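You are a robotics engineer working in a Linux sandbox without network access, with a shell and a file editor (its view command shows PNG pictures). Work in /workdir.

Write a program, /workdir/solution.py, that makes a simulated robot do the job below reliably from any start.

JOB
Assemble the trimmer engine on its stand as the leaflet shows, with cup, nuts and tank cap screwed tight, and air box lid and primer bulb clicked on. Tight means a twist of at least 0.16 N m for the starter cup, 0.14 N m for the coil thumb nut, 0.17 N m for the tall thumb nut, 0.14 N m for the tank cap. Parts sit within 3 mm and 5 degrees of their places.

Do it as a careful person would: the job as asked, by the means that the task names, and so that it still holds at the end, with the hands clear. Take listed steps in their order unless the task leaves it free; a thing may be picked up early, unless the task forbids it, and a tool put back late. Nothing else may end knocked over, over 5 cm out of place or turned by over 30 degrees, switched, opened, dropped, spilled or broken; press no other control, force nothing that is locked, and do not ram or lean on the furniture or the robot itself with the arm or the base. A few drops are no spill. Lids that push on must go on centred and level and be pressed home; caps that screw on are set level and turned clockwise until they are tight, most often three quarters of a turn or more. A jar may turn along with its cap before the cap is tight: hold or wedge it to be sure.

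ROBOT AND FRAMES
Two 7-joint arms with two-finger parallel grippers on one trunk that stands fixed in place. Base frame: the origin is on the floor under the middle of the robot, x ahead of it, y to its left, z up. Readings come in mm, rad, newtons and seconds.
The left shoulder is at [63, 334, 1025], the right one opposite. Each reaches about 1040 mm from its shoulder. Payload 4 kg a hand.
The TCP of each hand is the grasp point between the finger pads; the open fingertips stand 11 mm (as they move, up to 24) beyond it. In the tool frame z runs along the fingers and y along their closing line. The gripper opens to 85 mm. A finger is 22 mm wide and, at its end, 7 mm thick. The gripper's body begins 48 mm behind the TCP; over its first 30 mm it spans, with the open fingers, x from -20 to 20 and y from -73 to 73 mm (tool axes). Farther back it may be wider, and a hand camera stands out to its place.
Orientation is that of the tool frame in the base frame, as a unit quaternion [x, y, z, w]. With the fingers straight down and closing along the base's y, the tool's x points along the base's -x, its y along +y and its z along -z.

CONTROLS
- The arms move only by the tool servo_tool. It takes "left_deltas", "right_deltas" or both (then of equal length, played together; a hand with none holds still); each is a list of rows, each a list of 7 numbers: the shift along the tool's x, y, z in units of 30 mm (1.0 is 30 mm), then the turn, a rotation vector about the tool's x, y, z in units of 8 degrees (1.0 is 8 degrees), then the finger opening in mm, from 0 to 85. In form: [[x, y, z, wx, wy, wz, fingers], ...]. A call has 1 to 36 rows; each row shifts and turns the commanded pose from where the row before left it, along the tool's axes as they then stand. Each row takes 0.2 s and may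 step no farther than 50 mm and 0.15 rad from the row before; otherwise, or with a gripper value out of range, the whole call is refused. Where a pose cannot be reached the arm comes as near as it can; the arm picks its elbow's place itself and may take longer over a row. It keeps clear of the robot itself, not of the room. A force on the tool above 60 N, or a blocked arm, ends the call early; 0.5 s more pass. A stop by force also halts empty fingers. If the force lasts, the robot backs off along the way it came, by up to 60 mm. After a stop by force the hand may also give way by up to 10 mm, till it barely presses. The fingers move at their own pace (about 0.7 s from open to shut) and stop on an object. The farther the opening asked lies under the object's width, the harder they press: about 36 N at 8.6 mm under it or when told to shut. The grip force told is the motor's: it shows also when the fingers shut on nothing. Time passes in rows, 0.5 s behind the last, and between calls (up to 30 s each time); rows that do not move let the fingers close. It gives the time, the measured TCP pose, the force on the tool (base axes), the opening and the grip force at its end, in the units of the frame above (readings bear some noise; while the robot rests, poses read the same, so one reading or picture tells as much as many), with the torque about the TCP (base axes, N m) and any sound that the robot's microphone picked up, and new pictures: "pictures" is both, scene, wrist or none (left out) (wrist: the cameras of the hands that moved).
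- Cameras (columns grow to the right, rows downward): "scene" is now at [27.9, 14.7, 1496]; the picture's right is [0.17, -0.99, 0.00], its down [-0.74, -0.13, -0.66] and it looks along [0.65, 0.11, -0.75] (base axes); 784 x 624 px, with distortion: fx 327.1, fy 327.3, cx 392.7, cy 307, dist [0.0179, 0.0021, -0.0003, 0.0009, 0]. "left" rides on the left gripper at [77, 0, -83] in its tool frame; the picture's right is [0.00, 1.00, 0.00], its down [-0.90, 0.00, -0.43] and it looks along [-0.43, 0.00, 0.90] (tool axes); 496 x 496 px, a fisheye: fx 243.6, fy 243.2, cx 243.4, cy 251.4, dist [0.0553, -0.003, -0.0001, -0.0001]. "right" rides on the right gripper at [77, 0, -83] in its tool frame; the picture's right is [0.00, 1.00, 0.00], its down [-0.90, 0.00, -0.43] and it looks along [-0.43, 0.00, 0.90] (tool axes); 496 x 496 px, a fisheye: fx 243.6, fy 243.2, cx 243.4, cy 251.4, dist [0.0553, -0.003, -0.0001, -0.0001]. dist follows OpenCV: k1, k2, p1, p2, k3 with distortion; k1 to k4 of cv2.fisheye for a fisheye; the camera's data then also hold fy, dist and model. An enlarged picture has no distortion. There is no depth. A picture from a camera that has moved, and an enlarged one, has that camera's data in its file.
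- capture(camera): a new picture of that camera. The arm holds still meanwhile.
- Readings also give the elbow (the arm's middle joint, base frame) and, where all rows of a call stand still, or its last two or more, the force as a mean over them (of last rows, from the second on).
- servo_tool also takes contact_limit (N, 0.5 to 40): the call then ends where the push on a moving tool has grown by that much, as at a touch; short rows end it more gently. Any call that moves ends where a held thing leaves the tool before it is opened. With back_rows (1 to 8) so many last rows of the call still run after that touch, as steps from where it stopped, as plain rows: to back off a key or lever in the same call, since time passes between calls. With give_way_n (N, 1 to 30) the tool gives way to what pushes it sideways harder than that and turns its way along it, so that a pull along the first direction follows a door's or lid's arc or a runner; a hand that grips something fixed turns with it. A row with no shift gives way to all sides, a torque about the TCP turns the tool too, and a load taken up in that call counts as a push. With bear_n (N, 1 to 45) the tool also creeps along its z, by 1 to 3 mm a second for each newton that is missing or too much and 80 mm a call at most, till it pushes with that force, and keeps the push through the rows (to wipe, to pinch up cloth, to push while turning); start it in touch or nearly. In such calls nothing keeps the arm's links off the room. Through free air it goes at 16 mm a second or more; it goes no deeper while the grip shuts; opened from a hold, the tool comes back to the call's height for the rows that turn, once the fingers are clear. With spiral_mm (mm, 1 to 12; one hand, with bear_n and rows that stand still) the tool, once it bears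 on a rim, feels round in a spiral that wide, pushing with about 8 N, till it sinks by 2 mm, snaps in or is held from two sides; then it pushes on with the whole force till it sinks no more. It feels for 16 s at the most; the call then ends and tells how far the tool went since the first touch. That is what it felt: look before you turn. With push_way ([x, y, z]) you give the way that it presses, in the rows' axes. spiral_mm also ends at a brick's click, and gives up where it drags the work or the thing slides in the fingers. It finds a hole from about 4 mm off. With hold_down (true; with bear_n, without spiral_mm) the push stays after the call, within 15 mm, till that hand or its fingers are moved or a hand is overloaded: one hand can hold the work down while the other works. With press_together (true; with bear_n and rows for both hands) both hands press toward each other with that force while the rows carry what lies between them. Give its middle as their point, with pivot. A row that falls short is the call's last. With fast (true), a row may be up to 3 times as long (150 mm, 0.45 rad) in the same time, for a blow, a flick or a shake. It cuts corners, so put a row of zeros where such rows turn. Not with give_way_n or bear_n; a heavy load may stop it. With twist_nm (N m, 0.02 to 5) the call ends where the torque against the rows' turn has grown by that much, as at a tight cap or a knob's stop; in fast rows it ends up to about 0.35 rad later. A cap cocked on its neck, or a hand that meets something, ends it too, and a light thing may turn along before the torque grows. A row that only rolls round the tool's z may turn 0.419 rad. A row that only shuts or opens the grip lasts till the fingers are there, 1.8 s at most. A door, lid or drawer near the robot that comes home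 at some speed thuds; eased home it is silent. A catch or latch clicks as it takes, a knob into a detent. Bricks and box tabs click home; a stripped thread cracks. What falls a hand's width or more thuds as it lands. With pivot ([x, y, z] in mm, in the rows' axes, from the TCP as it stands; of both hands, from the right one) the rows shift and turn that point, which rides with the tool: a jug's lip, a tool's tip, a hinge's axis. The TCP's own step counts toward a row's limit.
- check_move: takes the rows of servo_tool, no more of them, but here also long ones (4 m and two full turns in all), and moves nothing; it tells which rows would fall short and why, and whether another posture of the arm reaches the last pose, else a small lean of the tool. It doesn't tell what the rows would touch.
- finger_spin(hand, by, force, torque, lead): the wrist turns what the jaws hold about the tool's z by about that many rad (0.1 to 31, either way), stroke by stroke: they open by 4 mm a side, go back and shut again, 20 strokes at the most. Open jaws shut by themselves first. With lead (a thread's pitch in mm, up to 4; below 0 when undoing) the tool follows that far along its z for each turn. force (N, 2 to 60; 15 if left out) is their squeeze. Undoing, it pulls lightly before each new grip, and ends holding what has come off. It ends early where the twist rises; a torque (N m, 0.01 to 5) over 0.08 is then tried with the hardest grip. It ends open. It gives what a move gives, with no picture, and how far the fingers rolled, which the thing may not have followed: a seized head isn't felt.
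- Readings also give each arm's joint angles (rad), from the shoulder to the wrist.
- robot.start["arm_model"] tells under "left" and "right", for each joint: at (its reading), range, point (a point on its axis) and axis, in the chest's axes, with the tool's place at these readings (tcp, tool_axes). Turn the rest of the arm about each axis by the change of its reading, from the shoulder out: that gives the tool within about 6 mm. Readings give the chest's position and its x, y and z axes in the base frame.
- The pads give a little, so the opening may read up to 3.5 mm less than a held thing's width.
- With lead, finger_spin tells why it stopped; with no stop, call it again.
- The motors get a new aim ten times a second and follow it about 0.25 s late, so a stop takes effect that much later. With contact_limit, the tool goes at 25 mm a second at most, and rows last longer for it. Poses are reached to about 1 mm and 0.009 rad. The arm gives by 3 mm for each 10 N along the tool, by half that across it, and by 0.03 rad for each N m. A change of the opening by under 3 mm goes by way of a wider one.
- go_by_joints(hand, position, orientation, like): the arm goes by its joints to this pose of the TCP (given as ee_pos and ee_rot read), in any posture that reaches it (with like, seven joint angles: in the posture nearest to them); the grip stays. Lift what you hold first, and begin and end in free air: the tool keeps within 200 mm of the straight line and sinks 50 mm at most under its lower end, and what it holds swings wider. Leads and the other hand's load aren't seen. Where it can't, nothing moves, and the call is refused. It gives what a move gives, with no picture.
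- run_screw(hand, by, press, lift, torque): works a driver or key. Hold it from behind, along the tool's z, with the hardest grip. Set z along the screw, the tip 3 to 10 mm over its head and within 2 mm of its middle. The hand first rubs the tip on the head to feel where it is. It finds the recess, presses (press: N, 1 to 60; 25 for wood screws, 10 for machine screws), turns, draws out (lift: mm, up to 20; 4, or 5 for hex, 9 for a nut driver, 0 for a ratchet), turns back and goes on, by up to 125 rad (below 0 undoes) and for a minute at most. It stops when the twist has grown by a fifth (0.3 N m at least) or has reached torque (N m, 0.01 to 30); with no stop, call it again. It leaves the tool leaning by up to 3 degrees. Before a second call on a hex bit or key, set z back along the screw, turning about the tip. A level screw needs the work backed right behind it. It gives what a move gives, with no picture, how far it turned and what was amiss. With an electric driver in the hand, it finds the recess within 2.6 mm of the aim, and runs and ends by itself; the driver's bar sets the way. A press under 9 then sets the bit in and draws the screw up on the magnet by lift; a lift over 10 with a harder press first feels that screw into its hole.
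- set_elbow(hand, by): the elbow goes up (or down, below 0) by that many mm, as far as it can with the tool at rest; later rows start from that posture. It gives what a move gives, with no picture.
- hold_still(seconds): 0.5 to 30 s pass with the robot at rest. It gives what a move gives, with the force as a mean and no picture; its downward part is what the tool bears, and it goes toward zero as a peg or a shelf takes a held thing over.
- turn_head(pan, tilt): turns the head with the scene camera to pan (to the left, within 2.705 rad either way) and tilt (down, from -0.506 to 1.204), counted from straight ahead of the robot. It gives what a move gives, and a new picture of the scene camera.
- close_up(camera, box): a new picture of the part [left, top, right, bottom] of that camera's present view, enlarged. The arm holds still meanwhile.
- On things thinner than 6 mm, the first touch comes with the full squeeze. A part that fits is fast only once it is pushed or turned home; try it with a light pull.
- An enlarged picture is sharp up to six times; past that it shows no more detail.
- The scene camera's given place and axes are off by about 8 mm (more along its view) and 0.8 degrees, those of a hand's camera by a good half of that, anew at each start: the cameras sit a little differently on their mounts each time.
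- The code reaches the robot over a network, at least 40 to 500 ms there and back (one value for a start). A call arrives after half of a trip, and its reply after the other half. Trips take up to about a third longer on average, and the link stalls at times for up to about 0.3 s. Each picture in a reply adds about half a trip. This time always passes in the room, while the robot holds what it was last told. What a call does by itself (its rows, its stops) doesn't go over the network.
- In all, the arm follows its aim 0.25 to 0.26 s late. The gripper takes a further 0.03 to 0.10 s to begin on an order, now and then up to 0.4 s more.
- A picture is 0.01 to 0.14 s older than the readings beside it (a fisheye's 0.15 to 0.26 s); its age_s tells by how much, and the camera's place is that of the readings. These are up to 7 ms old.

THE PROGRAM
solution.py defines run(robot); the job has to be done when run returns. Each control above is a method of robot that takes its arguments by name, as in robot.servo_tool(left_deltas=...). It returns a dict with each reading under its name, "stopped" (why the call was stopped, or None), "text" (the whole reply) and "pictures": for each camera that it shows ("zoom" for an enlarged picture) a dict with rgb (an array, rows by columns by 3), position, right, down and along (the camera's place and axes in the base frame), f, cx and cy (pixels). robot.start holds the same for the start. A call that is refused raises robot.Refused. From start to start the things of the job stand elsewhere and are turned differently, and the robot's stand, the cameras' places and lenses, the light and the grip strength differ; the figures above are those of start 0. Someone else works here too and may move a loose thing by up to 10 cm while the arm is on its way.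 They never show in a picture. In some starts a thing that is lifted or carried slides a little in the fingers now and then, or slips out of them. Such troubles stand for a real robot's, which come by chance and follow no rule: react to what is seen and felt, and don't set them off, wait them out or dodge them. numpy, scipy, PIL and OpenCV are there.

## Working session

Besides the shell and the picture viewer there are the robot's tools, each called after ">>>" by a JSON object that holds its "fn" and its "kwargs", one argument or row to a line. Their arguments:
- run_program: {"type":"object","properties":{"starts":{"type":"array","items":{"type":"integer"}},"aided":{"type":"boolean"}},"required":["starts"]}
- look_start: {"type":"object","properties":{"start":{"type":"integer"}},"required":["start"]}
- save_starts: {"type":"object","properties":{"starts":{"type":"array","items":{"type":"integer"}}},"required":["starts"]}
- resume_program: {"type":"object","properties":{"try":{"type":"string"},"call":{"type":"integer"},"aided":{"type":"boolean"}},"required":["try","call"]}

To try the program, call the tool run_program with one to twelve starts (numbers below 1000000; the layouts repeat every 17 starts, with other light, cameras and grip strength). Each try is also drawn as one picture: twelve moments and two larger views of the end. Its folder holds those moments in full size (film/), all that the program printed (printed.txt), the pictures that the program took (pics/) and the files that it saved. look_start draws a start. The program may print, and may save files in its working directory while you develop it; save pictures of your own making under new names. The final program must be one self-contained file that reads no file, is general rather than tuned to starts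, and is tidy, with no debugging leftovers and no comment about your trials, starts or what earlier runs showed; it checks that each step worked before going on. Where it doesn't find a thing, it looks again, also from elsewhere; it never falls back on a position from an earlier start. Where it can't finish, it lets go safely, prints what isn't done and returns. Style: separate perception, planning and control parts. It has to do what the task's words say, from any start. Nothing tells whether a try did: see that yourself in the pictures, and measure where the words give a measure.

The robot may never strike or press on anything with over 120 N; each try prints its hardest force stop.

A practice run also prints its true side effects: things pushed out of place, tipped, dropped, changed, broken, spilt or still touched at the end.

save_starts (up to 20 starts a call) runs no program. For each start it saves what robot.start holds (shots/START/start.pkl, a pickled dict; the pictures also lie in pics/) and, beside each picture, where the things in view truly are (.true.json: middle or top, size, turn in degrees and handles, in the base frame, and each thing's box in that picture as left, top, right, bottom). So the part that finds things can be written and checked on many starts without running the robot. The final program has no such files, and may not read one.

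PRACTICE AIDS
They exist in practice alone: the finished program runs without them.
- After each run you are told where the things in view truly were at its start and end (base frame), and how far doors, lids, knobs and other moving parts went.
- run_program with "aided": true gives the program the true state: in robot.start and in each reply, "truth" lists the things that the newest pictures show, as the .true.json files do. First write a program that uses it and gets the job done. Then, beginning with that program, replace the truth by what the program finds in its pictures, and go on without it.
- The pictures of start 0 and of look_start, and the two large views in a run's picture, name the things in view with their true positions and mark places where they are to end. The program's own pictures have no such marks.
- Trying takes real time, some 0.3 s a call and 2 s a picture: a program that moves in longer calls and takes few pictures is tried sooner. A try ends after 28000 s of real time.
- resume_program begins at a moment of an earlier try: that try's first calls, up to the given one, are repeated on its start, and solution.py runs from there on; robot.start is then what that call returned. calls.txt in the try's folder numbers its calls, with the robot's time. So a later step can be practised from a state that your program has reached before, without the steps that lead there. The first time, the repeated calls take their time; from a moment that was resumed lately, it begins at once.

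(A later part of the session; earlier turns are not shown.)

```bash
cd /workdir && cat dev/src/h_work.py
```

```text
# ======================================================================
# Control: getting about the bench and keeping track of the things there
# ======================================================================

@dataclass(eq=False)
class Part:
    """A part of the kit: its step, its pose (None: not known), the point where it was last, the points where
    taking it up has failed, whether it is screwed tight or clicked on, and whether its step is done."""
    step: Step
    pose: np.ndarray = None
    last_seen: np.ndarray = None
    misses: tuple = ()
    fast: bool = False
    done: bool = False

    @property
    def kind(self):
        return self.step.kind

    def misses_at(self, pose):
        middle = apply(pose, self.kind.shape.middle)
        return sum(np.linalg.norm(middle - miss) < 8 for miss in self.misses)

    def forget(self):
        if self.pose is not None:
            self.pose, self.last_seen = None, apply(self.pose, self.kind.shape.middle)


class Workplace:
    """The robot at its bench: what it knows of the things there, and how it gets about."""

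    def __init__(self, robot):
        self.head = Head(robot)
        self.arms = {side: Arm(robot, side) for side in ('left', 'right')}
        self.reaches = {side: arm.reach for side, arm in self.arms.items()}
        self.parts = [Part(step) for step in STEPS]
        self.stand = self.leaflet = None
        self.places, self.memories, self.lookouts = [], [], []

    @property
    def level(self):
        return self.stand[2, 3]

    def seat(self, part):
        return self.stand @ shift(*part.step.seat)

    def things(self, without=()):
        """Shapes and poses of all that is known to stand on the bench."""
        things = [(STAND, self.stand), (LEAFLET, self.leaflet)]
        things += [(part.kind.shape, part.pose) for part in self.parts if part not in without]
        return [thing for thing in things if thing[1] is not None]

    def crowding(self, part):
        """The loose parts that lie close by a part."""
        middle = apply(part.pose, [part.kind.shape.middle])
        return [other for other in self.parts if other is not part and not other.done and other.pose is not None
                and other.kind.shape.distance(apply(inverse(other.pose), middle))[0] < part.kind.shape.size + 20]

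    def relief(self, without=()):
        return Relief(self.things(without), self.stand)

    @staticmethod
    def rest_pose(arm):
        outward = np.sign(arm.reach.shoulder[1])
        return hand_pose(arm.reach.shoulder + (370, outward * 290, -65), outward * 40, 10)

    def travel(self, arm, pose, load=None):
        """Takes a hand to a pose over whatever is in the way: high when empty, low with a load."""
        relief, hand = self.relief(), [HAND_BODY.cloud, fingers_shape(round(arm.gap)).cloud]
        if load is None:
            far = np.linalg.norm((pose[:3, 3] - arm.position)[:2]) > 60
            path = plan_path(arm.reach, relief, [arm.pose, *arm.reach.between(arm.pose, pose, 36)],
                             np.vstack([*hand, fingers_shape(round(arm.opening)).cloud]), self.level + 110 * far)
        else:
            line = carrying_line(arm.reach, relief, arm.pose, pose, load, self.places)
            path = plan_path(arm.reach, relief, line, np.vstack([*hand, load]))
        swing = abs(arm.reach.side_lean(pose) - arm.reach.side_lean(arm.pose))
        for leg in np.array_split(path, min(1 + int(swing / 25), len(path))):
            stopped = arm.follow(leg, 48)
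            note('travelled', len(leg), arm.position - leg[-1][:3, 3], arm.joints, round(arm.reply[arm.side + '_elbow'][1]), tail(arm))
            if stopped or np.linalg.norm(arm.position - leg[-1][:3, 3]) > 12:
                raise Trouble(f'the {arm.side} arm did not get there ({stopped or "out of reach"})')
            arm.raise_elbow()

    def park(self, arm):
        rest = self.rest_pose(arm)
        if self.stand is not None and np.linalg.norm(arm.position - rest[:3, 3]) > 30:
            self.travel(arm, rest)
        if arm.contorted:
            arm.swing_to(rest)

    def make_way_for(self, arm):
        for other in self.arms.values():
            if other is not arm:
                self.park(other)

    def get_ready(self):
        """Clears the view, finds the stand, the leaflet and the parts, and calibrates the cameras on the stand."""
        for arm in self.arms.values():
            arm.swing_to(self.rest_pose(arm))
        wide, seen = self.look_for_stand()
        self.stand, self.leaflet = seen, find_leaflet(wide, seen)
        close = self.head.look(apply(seen, STAND.middle), 240)
        stands = [self.calibrate(arm) for arm in self.arms.values()]
        self.stand = stands[0] @ twist(untwist(inverse(stands[0]) @ stands[1]) / 2)
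        self.head.correction = calibrate_head(close, seen, self.stand)
        wide.pose = wide.pose @ self.head.correction
        self.leaflet = find_leaflet(wide, self.stand)
        self.remember(self.survey())
        for _, _, memory in self.lookouts:
            memory.things = self.things()
        seen = [part.pose[:3, 3] for part in self.parts if part.pose is not None]
        self.places = bench_places([*seen, *apply(self.stand, STAND.hulls[0])], self.level)
        for part in self.parts:
            if part.pose is None:
                with suppress(Trouble):
                    self.find_again(part)

    def look_for_stand(self):
        """Turns the head until it sees the stand; gives a wide view centred on that, and the stand's pose."""
        for tilt, pan in product((0.82, 0.6, 1.05), (0.0, 0.4, -0.4, 0.8, -0.8)):
            self.head.turn(pan, tilt)
            stand = find_stand(self.head.look_ahead())
            if stand is not None:
                self.head.face(apply(stand, (0, 0, 40)))
                wide = self.head.look_ahead()
                stand = find_stand(wide)
                if stand is not None:
                    return wide, stand
        raise Trouble('the stand is not to be seen')

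    def look_at_stand(self, arm, pose):
        self.make_way_for(arm)
        arm.opening = WIDEST
        self.travel(arm, pose)
        arm.play(arm.still(2))
        return arm.look(apply(self.stand, (30, 0, 50)), 175)

    def calibrate(self, arm):
        """Looks at the stand from four sides, the farthest first, and gets its pose better with each look.
        Corrects the hand's camera and gives that pose."""
        guess = self.stand
        for farther in (0, 30, 15):
            self.stand, poses, views = guess, [], []
            for aside, tilt, distance in ((0, 24, 270), (-55, 44, 260), (0, 30, 225), (55, 44, 260)):
                target = apply(self.stand, (30, 0, 50))
                poses.append(arm.reach.eased(viewing_pose(target, arm.reach.bearing(target) + aside, tilt, distance + farther)))
                views.append(self.look_at_stand(arm, poses[-1]))
                error, self.stand = calibrate_hand(views, guess)
                note('   stand', self.stand[:3, 3])
            for view in views:
                view.pose = view.pose @ error
            note('calibrated', arm.side, untwist(error), self.stand[:3, 3], heading(self.stand), min(edge_support(view, STAND, self.stand) for view in views))
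            if min(edge_support(view, STAND, self.stand) for view in views) > 0.5:
                arm.mount = arm.mount @ error
                self.lookouts += [(arm, pose, Memory(view, [])) for pose, view in zip(poses, views)]
                return self.stand
        raise Trouble(f'the {arm.side} camera does not make out the stand')

    def overview(self):
        """Views of the whole bench by the scene camera."""
        self.make_way_for(None)
        return [self.head.look(apply(self.stand, (-10, y, 10)), 235) for y in (-320, 0, 320)]

    def remember(self, views):
        self.memories = [Memory(view, self.things()) for view in views]

    def survey(self, without=()):
        """Checks that the loose parts are where they were, and looks on the bench for those that are not.
        Gives the views that it took."""
        views = self.overview()
        missing = [part for part in self.parts if not part.done and part not in without
                   and (part.pose is None or not still_there(views, part.kind, part.pose, self.things([part])))]
        found = find_parts(views, [part.kind for part in missing], self.level, self.things(without=missing))
        note('survey', [(part.kind.name, None if pose is None else pose[:3, 3].round().tolist()) for part, pose in zip(missing, found) if pose is None or len(missing) < 10])
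        for part, pose in zip(missing, found):
            if pose is not None:
                part.pose = pose
        return views

    def look_round(self, spot, radius, distance):
        """Views of a ball round a spot from three sides, by the nearer hand."""
        arm, views = min(self.arms.values(), key=lambda arm: np.linalg.norm(arm.reach.shoulder - spot)), []
        self.make_way_for(arm)
        arm.opening = WIDEST
        for pose in plan_looks(arm.reach, self.relief(), spot, distance):
            self.travel(arm, pose)
            views.append(arm.look(spot, radius))
        return views

    def spots_to_try(self, part, changes):
        """Points where a part may be: where something new shows, where it was last, then what ever wider
        looks turn up. What these show to be new is added to `changes`."""
        kind, relief, seat = part.kind, self.relief(), apply(self.seat(part), part.kind.shape.middle)

        def spots_in(views):
            return likely_spots(views, kind, relief, self.things(), (STAND, LEAFLET))[:4]

        overview = [change.view for change in changes]
        if part.last_seen is not None and np.linalg.norm((part.last_seen - seat)[:2]) < 20:
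            yield seat
        yield from new_spots(changes, kind, relief)[:6]
        if part.last_seen is not None:
            under = np.array([*part.last_seen[:2], relief.heights(part.last_seen[None])[0] + 8])
            yield under
            for arm, pose, memory in self.lookouts:
                if relief.rise(apply(pose, fingers_shape(WIDEST).cloud), 12) < -15:
                    changes.append(Change(memory, self.look_at_stand(arm, pose), self.level, self.things()))
            yield from new_spots(changes[len(overview):], kind, relief)[:12]
            yield from spots_in(self.look_round(under, 150, 280))
        yield from spots_in(overview)
        for y, x in product((0, -260, 260, -480, 480), (110, -90)):
            yield from spots_in(self.look_round(apply(self.stand, (x, y, 20)), 180, 300))

    def examine(self, part, spot, changes):
        """Looks closely at a spot; gives how surely the part lies there, and its pose."""
        kind, seat, known = part.kind, self.seat(part), self.things()
        if self.leaflet is not None and LEAFLET.distance(apply(inverse(self.leaflet), [spot]))[0] < 12:
            return 0.0, None
        views = self.look_round(spot, 1.3 * kind.shape.size + 26, 190 + kind.shape.size)
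        on_pin = [shift(z=z) @ seat for z in np.arange(0, part.step.entry, 4)]
        support, pose = fit_lying(views, kind, spot, self.relief(), known,
                                  on_pin if np.linalg.norm((spot - seat[:3, 3])[:2]) < 30 else ())
        dump('fit', views=views, spot=spot, kind=kind.name, known=known, pose=pose)
        twins = [other.pose for other in self.parts if other.kind is kind and other.pose is not None]
        if pose is None or any(np.linalg.norm((pose - twin)[:3, 3]) < kind.shape.size for twin in twins):
            return 0.0, None
        news = max(change.share(kind.shape, pose) for change in changes)
        note('tried', spot.round(), support, 'exp', exposure(views, kind.shape, pose, known), 'news', news, apply(pose, kind.shape.middle), round(lean(pose)))
        return support * exposure(views, kind.shape, pose, known) + 0.2 * news - 0.08 * part.misses_at(pose), pose

    def find_again(self, part):
        """Looks for a part that has been moved, has fallen or sits in doubt, and takes its pose.

        The smaller it is, the better a fit has to be; the longer the search takes, the less.
        """
        size, views = part.kind.shape.size, self.survey(without=[part])
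        changes = [Change(memory, view, self.level, self.things()) for memory, view in zip(self.memories, views)]
        best, sure = (0.0, None), 0.66 + 1.8 / size
        for count, spot in enumerate(distinct(self.spots_to_try(part, changes), 4 + 0.6 * size)):
            with suppress(Trouble):
                best = max(best, self.examine(part, spot, changes), key=first)
            if best[0] > sure - min(0.015 * count, 0.12):
                break
        if best[0] < sure - 0.2:
            raise Trouble('it is not to be seen')
        part.pose = best[1]
```

```bash
cd /workdir && cat dev/src/i_skills.py | head -230
```

```text
# ======================================================================
# Control: the skills
# ======================================================================

class Handling:
    """What one hand does with one part, by a plan."""

    def __init__(self, place, part, plan):
        self.place, self.part, self.plan, self.shape = place, part, plan, part.kind.shape
        self.arm, self.width = place.arms[plan.side], plan.grip.width
        self.hold = inverse(plan.grasp)
        note('####', place.parts.index(part), part.kind.name, type(self).__name__, plan.side, 'tilt', round(180 - lean(part.pose @ plan.grasp)), round(180 - lean(plan.goal @ plan.grasp)), 'grip', plan.grip.width, 'to', plan.goal[:3, 3].round(), round(lean(plan.goal)), 'from', part.pose[:3, 3].round(), round(lean(part.pose)))

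    @property
    def carried(self):
        """The pose of the part if it is in the fingers."""
        return self.arm.pose @ self.hold

    @property
    def height(self):
        """How far the held part is over its goal."""
        return self.carried[2, 3] - self.plan.goal[2, 3]

    @property
    def holding(self):
        return self.arm.opening == 0 and abs(self.arm.gap - self.width) < 4.5

    def run(self):
        clicks = self.arm.clicks
        try:
            self.work()
        except Trouble:
            self.give_up()
            raise
        finally:
            if self.part.step.clicks and self.arm.clicks > clicks:
                self.part.fast = True

    def work(self):
        raise NotImplementedError

    def give_up(self):
        self.part.forget()
        self.let_go()

    def look(self, pose):
        return self.arm.look(apply(pose, self.shape.middle), 1.1 * self.shape.size + 12)

    def depth(self, pose):
        """How far the fingertips go down past the top of the part at a pose."""
        tips = apply(pose @ self.plan.grasp, fingers_shape(round(self.width)).skin)
        return apply(pose, self.shape.skin)[:, 2].max() - tips[:, 2].min()

    def hover(self, pose, rise):
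        self.place.make_way_for(self.arm)
        self.arm.opening = min(self.width + self.plan.room, WIDEST)
        self.place.travel(self.arm, shift(z=rise) @ pose @ self.plan.grasp)

    def take_hold(self, pose, clearance=4.0):
        """Brings the fingers down round the part and shuts them."""
        arm, grasp = self.arm, pose @ self.plan.grasp
        away = unit(UP - grasp[2, 1] * grasp[:3, 1])
        arm.follow([frame(away * (self.depth(pose) + clearance)) @ grasp], 15, rest=2)
        arm.follow([grasp], 5, rest=1, contact_limit=8)
        note('down', arm.position - grasp[:3, 3], tail(arm))
        if np.linalg.norm(arm.position - grasp[:3, 3]) > 4:
            raise Trouble('the fingers met something beside it')

    def shut(self):
        self.arm.set_opening(0)
        if not self.holding:
            raise Trouble('the fingers did not shut on it')

    def let_go(self):
        arm = self.arm
        if arm.opening == 0 and arm.gap > 3:
            arm.set_opening(max(self.width, arm.gap) + TIGHT_ROOM)
        above = [arm.reach.eased(shift(z=rise) @ arm.pose) for rise in (20, 45)]
        if arm.follow(above, 12):
            arm.follow(above[1:], 12)

    def inspect(self, height):
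        """Looks whether the part is at a height over its seat; if that isn't plain, its pose counts as unknown."""
        expected, others = shift(z=height) @ self.plan.goal, self.place.things(without=[self.part])
        view = self.look(expected)
        fits = [fit_pose([view], self.shape, shift(z=rise) @ expected, (0.3, 0.3, 2, 0.7, 0.7, 2), screens=others)
                for rise in (0, 3, 6, 10)]
        supports = [edge_support(view, self.shape, pose, others) for pose in fits]
        best = int(np.argmax(supports - 0.02 * np.arange(len(fits))))
        note('inspected', untwist(inverse(expected) @ fits[best]), np.array(supports))
        self.part.pose = expected
        if supports[best] < 0.55 or fits[best][2, 3] > expected[2, 3] + 2.5 or lean(fits[best]) > 3:
            self.part.forget()

    def turn_about_part(self, rows, **options):
        return self.arm.play(rows, pivot=self.hold[:3, 3].tolist(), **options)

    def turning(self, degrees, step, sink=0.0):
        """Rows that turn the hand clockwise about the part's axis."""
        count, down = math.ceil(abs(degrees) / step), -self.hold[:3, 2]
        return [[*(down * sink / count / 30).tolist(), *(down * degrees / count / 8).tolist(), self.arm.opening]] * count

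    def stroke(self, degrees, twist_limit, step=8.5):
        """Shuts the fingers and turns with a light push until the twist reaches a limit; gives how far it went."""
        arm, before = self.arm, self.arm.pose
        arm.opening = 0.0
        rows = arm.still(1) + self.turning(degrees, step, sink=degrees / STROKE)
        stopped = self.turn_about_part(rows, twist_nm=twist_limit)
        state(self, 'stroke %.2f' % twist_limit)
        if not self.holding:
            raise Trouble('the fingers lost it on its thread')
        return min(wrap(heading(before) - heading(arm.pose)), degrees - 1) if stopped else degrees


class Carrying(Handling):
    """Takes a part up and sets it down elsewhere."""

    def __init__(self, place, part, plan):
        super().__init__(place, part, plan)
        self.origin, self.lifted, self.bias = part.pose, False, np.zeros(6)

    def work(self):
        self.pick()
        self.set_down(self.plan.goal)

    def give_up(self):
        if self.lifted and self.holding:
            with suppress(Trouble):
                self.set_down(self.origin)
                return
            self.arm.follow([shift(z=self.place.level - self.carried[2, 3]) @ self.arm.pose], 4, contact_limit=8)
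        if self.lifted:
            self.part.pose = self.carried
        else:
            self.part.misses += (apply(self.origin, self.shape.middle),)
        super().give_up()

    def fit_resting(self, view):
        """Corrects the pose of the part where it rests."""
        guess, others = self.part.pose, self.place.things(without=[self.part])
        about = frame(apply(guess, self.shape.middle))
        fits = [fit_pose([view], self.shape, pose, (2, 2, 0, 0, 0, 4), about=about, screens=others)
                for pose in (guess, *match_edges(view, self.shape, [guess], 5))]
        support, pose = max(((edge_support(view, self.shape, pose, others), pose) for pose in fits), key=first)
        note('seen', (pose - self.part.pose)[:2, 3], support)
        if support < 0.5:
            raise Trouble('it is not where it was')
        self.part.pose = self.origin = pose

    def pick(self):
        arm, part = self.arm, self.part
        self.hover(part.pose, max(HOVER, self.depth(part.pose) + 14))
        self.fit_resting(self.look(part.pose))
        self.take_hold(part.pose)
        self.shut()
        view = self.look(part.pose)
        self.fit_resting(view)
        self.hold = inverse(arm.pose) @ part.pose
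        self.bias = np.clip(self.slide_seen(view)[1], -1.5, 1.5)
        note('gripped', arm.gap, arm.reply[arm.side + '_gripper_force'], untwist(self.plan.grasp @ self.hold), 'bias', self.bias)
        sunk = self.place.relief(without=[part]).rise(apply(part.pose, self.shape.cloud), 0)
        arm.follow([shift(z=10 + max(0.0, sunk)) @ arm.pose], 5, rest=3, contact_limit=15)
        if self.holding and arm.force[2] < -8:
            raise Trouble('it is stuck')
        part.forget()
        self.lifted = True
        self.check_hold()

    def between_pads(self):
        """The point between the pads, with z up and y along the closing line."""
        across = unit(self.arm.pose[:3, 1] * (1, 1, 0))
        return frame(apply(self.arm.pose, (0, 0, fingertip(self.width) - 5)), np.c_[np.cross(across, UP), across, UP])

    def slide_seen(self, view, drops=(0,)):
        """How well, and by what slide and swing between the pads, the part fits a picture."""
        about, fits = self.between_pads(), []
        for drop in drops:
            pose = fit_pose([view], self.shape, shift(z=-drop) @ self.carried, (0.5, 0.3, 2, 0.3, 4, 0.3),
                            about=shift(z=-drop) @ about)
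            fits.append((edge_support(view, self.shape, pose), untwist(inverse(about) @ pose @ inverse(self.carried) @ about)))
            if fits[-1][0] > 0.8:
                break
        return max(fits, key=first)

    def check_hold(self):
        """Makes sure that the part is still in the fingers, and notes how it has slid there."""
        if not self.holding:
            raise Trouble('it slipped out of the fingers')
        support, slide = self.slide_seen(self.look(self.carried), (0, 4, 8, 12))
        slide = slide - self.bias
        note('hold', slide, support, self.arm.gap)
        if support < 0.5:
            raise Trouble('it sits oddly in the fingers')
        if slide[2] < -1.5 or abs(slide[4]) > max(4, 100 / self.shape.size):
            about = self.between_pads()
            self.hold = inverse(self.arm.pose) @ about @ twist(slide) @ inverse(about) @ self.carried
            self.bias = np.zeros(6)
            note('SLID')

    def carry(self, pose):
        self.place.travel(self.arm, pose @ inverse(self.hold), apply(self.hold, self.shape.cloud))

    def set_down(self, pose):
        self.carry(shift(z=14) @ pose)
        self.arm.follow([shift(z=-1) @ pose @ inverse(self.hold)], 4, rest=2, contact_limit=5)
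        state(self, 'set down')
        self.part.pose = self.carried
        self.part.forget()
        self.let_go()


class Pushing(Handling):
    """Pushes a part with the shut fingers, or drags it with their tips on its top."""

    def work(self):
        arm, pose, depth = self.arm, self.part.pose, self.depth(self.part.pose)
        start, way = pose @ self.plan.grasp, frame((self.plan.goal - pose)[:3, 3])
        self.hover(pose, max(HOVER, depth + 14))
        arm.follow([shift(z=depth + 5) @ start], 15, rest=2)
        met = arm.follow([shift(z=-3 * (depth < 2.5)) @ start], 3, rest=1, contact_limit=3)
        state(self, 'touch depth %.1f' % depth)
        if met:
            arm.play(arm.still(3) + arm.rows([way @ arm.pose], 5), bear_n=6, push_way=arm.down(), contact_limit=20)
        else:
            arm.follow([way @ arm.pose], 5, rest=1, contact_limit=12)
        state(self, 'pushed')
        self.part.pose = self.carried
        self.give_up()
```

```bash
cd /workdir && cat dev/src/i_skills.py | tail -n +231
```

```text
class Placing(Carrying):
    """Puts a part on its pin, and starts it on its thread if it has one."""

    def work(self):
        step = self.part.step
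        self.pick()
        self.carry(shift(z=step.entry + 12) @ self.plan.goal)
        if not any(self.insert() for _ in range(3)):
            raise Trouble('it does not go onto its pin')
        down = self.height < step.rest + 2.5
        self.part.pose, self.lifted = self.carried, False
        if step.thread and down:
            self.stroke(FIRST_TURN, step.thread.tight)
        self.let_go()
        self.inspect(step.rest if step.thread else 0.0)

    def insert(self):
        """Lowers the part over its pin, feeling round for the way where it sticks; gives whether it went on."""
        arm, step = self.arm, self.part.step
        self.check_hold()
        arm.home_in(shift(z=step.entry + 3) @ self.plan.goal @ inverse(self.hold))
        state(self, 'aimed')
        arm.follow([shift(z=step.rest - 2.5 - self.height) @ arm.pose], 4, rest=2, contact_limit=8)
        state(self, 'lowered')
        for _ in range(2):
            if self.holding and self.height > step.rest + 2:
                arm.play(arm.still(2), bear_n=10, push_way=arm.down(), spiral_mm=3)
                state(self, 'SPIRAL')
        if not self.holding:
            raise Trouble('it slipped out of the fingers')
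        if self.height < max(step.rest + 2.5, step.entry - 5):
            return True
        arm.follow([shift(z=step.entry + 12 - self.height) @ arm.pose], 8)
        return False


class Pressing(Handling):
    """Presses a part home until it clicks."""

    def work(self):
        seat = self.plan.goal
        self.hover(seat, self.depth(seat) + 12)
        self.take_hold(shift(z=self.part.step.rest) @ seat, 6)
        self.shut()
        clicked = self.press((8, 14, 20))
        self.let_go()
        if not clicked:
            clicked = self.press_from_above()
        if not clicked:
            raise Trouble('it does not click')
        self.inspect(0.0)

    def press(self, forces):
        """Presses down harder and harder; gives whether a click was heard."""
        arm, clicks = self.arm, self.arm.clicks
        for force in forces:
            if arm.clicks == clicks:
                arm.play(arm.still(5), bear_n=force, push_way=arm.down())
                state(self, 'pressed')
        return arm.clicks > clicks

    def press_from_above(self):
        """Presses on the middle of the part's top with the fingertips."""
        arm, gap = self.arm, 0.4 * self.width
        rotation = (self.plan.goal @ self.plan.grasp)[:3, :3]
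        top = apply(self.plan.goal, (0, 0, self.shape.height))
        touching = frame(top - rotation @ (-PAD_HALF_WIDTH, 0, fingertip(gap)), rotation)
        arm.opening = gap
        arm.follow([shift(z=self.part.step.rest + 10) @ touching], 15, rest=2)
        arm.follow([shift(z=-2) @ touching], 4, rest=1, contact_limit=6)
        self.hold = inverse(touching) @ self.plan.goal
        state(self, 'touch')
        clicked = self.press((12, 20, 28, 36))
        self.let_go()
        return clicked


class Screwing(Handling):
    """Turns a part down its thread, stroke by stroke, and tightens it."""

    def work(self):
        step, home = self.part.step, shift(z=1) @ self.plan.goal
        self.hover(home, self.depth(home) + step.rest + 10)
        self.take_hold(home, step.rest + 4)
        turns = 0.0
        while not self.part.fast:
            if turns > step.rest / step.thread.pitch + 3:
                raise Trouble('it does not get tight')
            miss = untwist(inverse(home @ self.plan.grasp) @ self.arm.pose)
            turned = self.stroke(STROKE, step.thread.tight)
            self.turn_back(turned, 0.7 * miss)
            turns += turned / 360
            note('   back', turns, untwist(inverse(home) @ self.carried))
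            if turned < STROKE:
                self.part.fast = self.tighten()
        self.let_go()
        self.inspect(0.0)

    def turn_back(self, degrees, miss=np.zeros(6)):
        """Opens the fingers and turns back for a new stroke, making up for the miss at the start of the last."""
        arm = self.arm
        arm.opening = self.width + TIGHT_ROOM
        back = self.turning(-degrees, 8.5, sink=-degrees / STROKE) if degrees > 0.5 else []
        amends = [*(-miss[:3] / 30).tolist(), *(-miss[3:] / 8).tolist(), arm.opening]
        self.turn_about_part(arm.still(1) + back + [amends] + arm.still(1))

    def tighten(self):
        """Turns on slowly until the twist is well over tight; gives whether it is tight.

        A weak grip slips before that. Then the twist is measured in a brisk stroke, and since the arm
        backs off from such a stop, a last stroke goes on with all that the grip bears.
        """
        tight = self.part.step.thread.tight
        reached = 1.6 * tight
        if self.stroke(SLOW_STROKE, reached, step=2.2) == SLOW_STROKE:
            self.turn_back(SLOW_STROKE)
            reached = tight + 0.02
            turned = self.stroke(STROKE, reached)
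            self.turn_back(turned)
            if turned == STROKE:
                return False
            self.stroke(STROKE, 3 * tight)
        print(f'{self.part.kind.name}: tightened to {reached:.2f} N m or more')
        return True


# ======================================================================
# The job
# ======================================================================

def handlings(place, part):
    """The skills that might take a part on from where it is, the most direct first.
    Each comes with the part that it handles and its plan, which is None if no hand can do it."""
    step, seat, relief, reaches = part.step, place.seat(part), place.relief(without=[part]), place.reaches
    if height_on_pin(part.kind, part.pose, seat) < step.rest + 2.8 and (step.thread or step.clicks) and not part.fast:
        yield Screwing if step.thread else Pressing, part, plan_fastening(step, seat, relief, reaches)
        return
    part.fast = False
    if part.misses_at(part.pose) == 2:
        part.misses += (apply(part.pose, part.kind.shape.middle),)
        yield Pushing, part, plan_pushing(part.kind, part.pose, place.places, relief, reaches)
    yield Placing, part, plan_placing(step, part.pose, seat, relief, reaches)
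    for moved in (part, *place.crowding(part)):
        yield Carrying, moved, plan_righting(moved.kind, moved.pose, place.places, place.relief(without=[moved]), reaches)
    yield Pushing, part, plan_pushing(part.kind, part.pose, place.places, relief, reaches)


def complete(place, part):
    """Works on a part until its step is done; gives whether it is."""
    step, handled = part.step, part
    for _ in range(14):
        for lost in (handled, part):
            if lost.pose is None:
                place.find_again(lost)
        if height_on_pin(part.kind, part.pose, place.seat(part)) < 2.8 and (part.fast or not (step.thread or step.clicks)):
            part.done = True
            break
        skill, handled, plan = next((option for option in handlings(place, part) if option[2]), (None, part, None))
        if plan is None:
            raise Trouble('no hand can get at it')
        try:
            skill(place, handled, plan).run()
        except Trouble as trouble:
            print(f'{handled.kind.name}: {trouble}')
            note('TROUBLE', trouble)
            handled.forget()
    return part.done


def assemble(place):
    place.get_ready()
    for part in place.parts:
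        if not complete(place, part):
            break
        place.remember(place.survey())


def run(robot):
    place = Workplace(robot)
    try:
        assemble(place)
    except Trouble as trouble:
        print(trouble)
    for arm in place.arms.values():
        with suppress(Trouble):
            place.park(arm)
    left = [part.kind.name for part in place.parts if not part.done]
    print('Not done: ' + ', '.join(left) if left else 'The engine is assembled.')
```

```bash
cd /workdir && ls -la runs/031_start40; cat runs/031_start40/printed.txt | head; tail -c 1500 runs/031_start40/calls.log; free -m; dmesg 2>/dev/null | tail
```

```text
total 10176
drwxr-xr-x  4 agent agent    4096 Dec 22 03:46 .
drwxr-xr-x 87 agent agent    4096 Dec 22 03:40 ..
-rw-r--r--  1 agent agent   46135 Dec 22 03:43 calls.log
-rw-r--r--  1 agent agent    1420 Jan  1  1970 calls.txt
drwxr-xr-x  2 agent agent    4096 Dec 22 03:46 film
-rw-r--r--  1 agent agent 1314921 Jan  1  1970 film.png
-rw-r--r--  1 agent agent    2599 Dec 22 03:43 notes.txt
drwxr-xr-x  2 agent agent    4096 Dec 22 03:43 pics
-rw-r--r--  1 agent agent       0 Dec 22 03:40 printed.txt
-rw-r--r--  1 agent agent  123158 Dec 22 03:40 solution.py
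-rw-r--r--  1 agent agent  738681 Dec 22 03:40 v010.pkl
-rw-r--r--  1 agent agent  738681 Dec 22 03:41 v016.pkl
-rw-r--r--  1 agent agent  738681 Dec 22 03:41 v020.pkl
-rw-r--r--  1 agent agent  738681 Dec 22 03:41 v026.pkl
-rw-r--r--  1 agent agent  738681 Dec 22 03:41 v031.pkl
-rw-r--r--  1 agent agent  738681 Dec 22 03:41 v035.pkl
-rw-r--r--  1 agent agent  738681 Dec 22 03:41 v039.pkl
-rw-r--r--  1 agent agent  738681 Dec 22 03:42 v045.pkl
-rw-r--r--  1 agent agent  738681 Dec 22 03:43 v053.pkl
-rw-r--r--  1 agent agent  738681 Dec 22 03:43 v057.pkl
-rw-r--r--  1 agent agent  738681 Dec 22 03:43 v059.pkl
-rw-r--r--  1 agent agent  738681 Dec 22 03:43 v068.pkl
39, 0.081, 0.03]
right_wrist_force: [-0.7, 0.0, 0.2]
right_mean force: [0.04, -0.11, 0.06]
right_moment: [0.0, -0.02, 0.02]
right_finger_gap: 85.5
right_gripper_force: 0.0
right_joint angles: [-0.531, 0.351, 0.187, 1.744, -0.08, 0.88, 0.052]
right_elbow: [184.1, -410.4, 1418.0]
left joints allow a turn about the tool's z of: [3.84, -3.665]
chest position: [0.1, 0.0, 1024.6]
chest axes: [[1.0, 0.0, 0.0], [0.0, 1.0, 0.0], [0.0, 0.0, 1.0]]
head pan, tilt: [0.152, 0.817]
#68 close_up {'camera': 'left', 'box': [150, 137, 324, 311]}
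2.57 times; it has an f, cx and cy of its own
#69 servo_tool {'left_deltas': '10 rows'}
time_s: 170.7
left_ee_pos: [564.1, 46.3, 920.2]
left_ee_rot: [0.97, -0.173, 0.17, 0.028]
left_wrist_force: [0.4, 1.1, -0.7]
left_mean force: [-0.02, 0.04, -0.08]
left_moment: [0.02, -0.01, 0.0]
left_finger_gap: 85.3
left_gripper_force: 0.0
left_joint angles: [0.396, 0.552, -0.232, 1.623, 0.33, 0.663, -0.45]
left_elbow: [262.8, 253.5, 1384.1]
right_ee_pos: [429.2, -622.7, 959.1]
right_ee_rot: [0.937, -0.339, 0.081, 0.03]
right_wrist_force: [0.3, 0.5, 0.1]
right_mean force: [0.44, 0.07, -0.1]
right_moment: [0.01, 0.01, -0.01]
right_finger_gap: 85.5
right_gripper_force: 0.0
right_joint angles: [-0.531, 0.351, 0.187, 1.744, -0.08, 0.88, 0.052]
right_elbow: [184.1, -410.4, 1418.0]
left joints allow a turn about the tool's z of: [4.189, -3.665]
chest position: [0.1, 0.0, 1024.6]
chest axes: [[1.0, 0.0, 0.0], [0.0, 1.0, 0.0], [0.0, 0.0, 1.0]]
head pan, tilt: [0.152, 0.817]
               total        used        free      shared  buff/cache   available
Mem:            3987         284        3793          13          66        3703
Swap:              0           0           0
```

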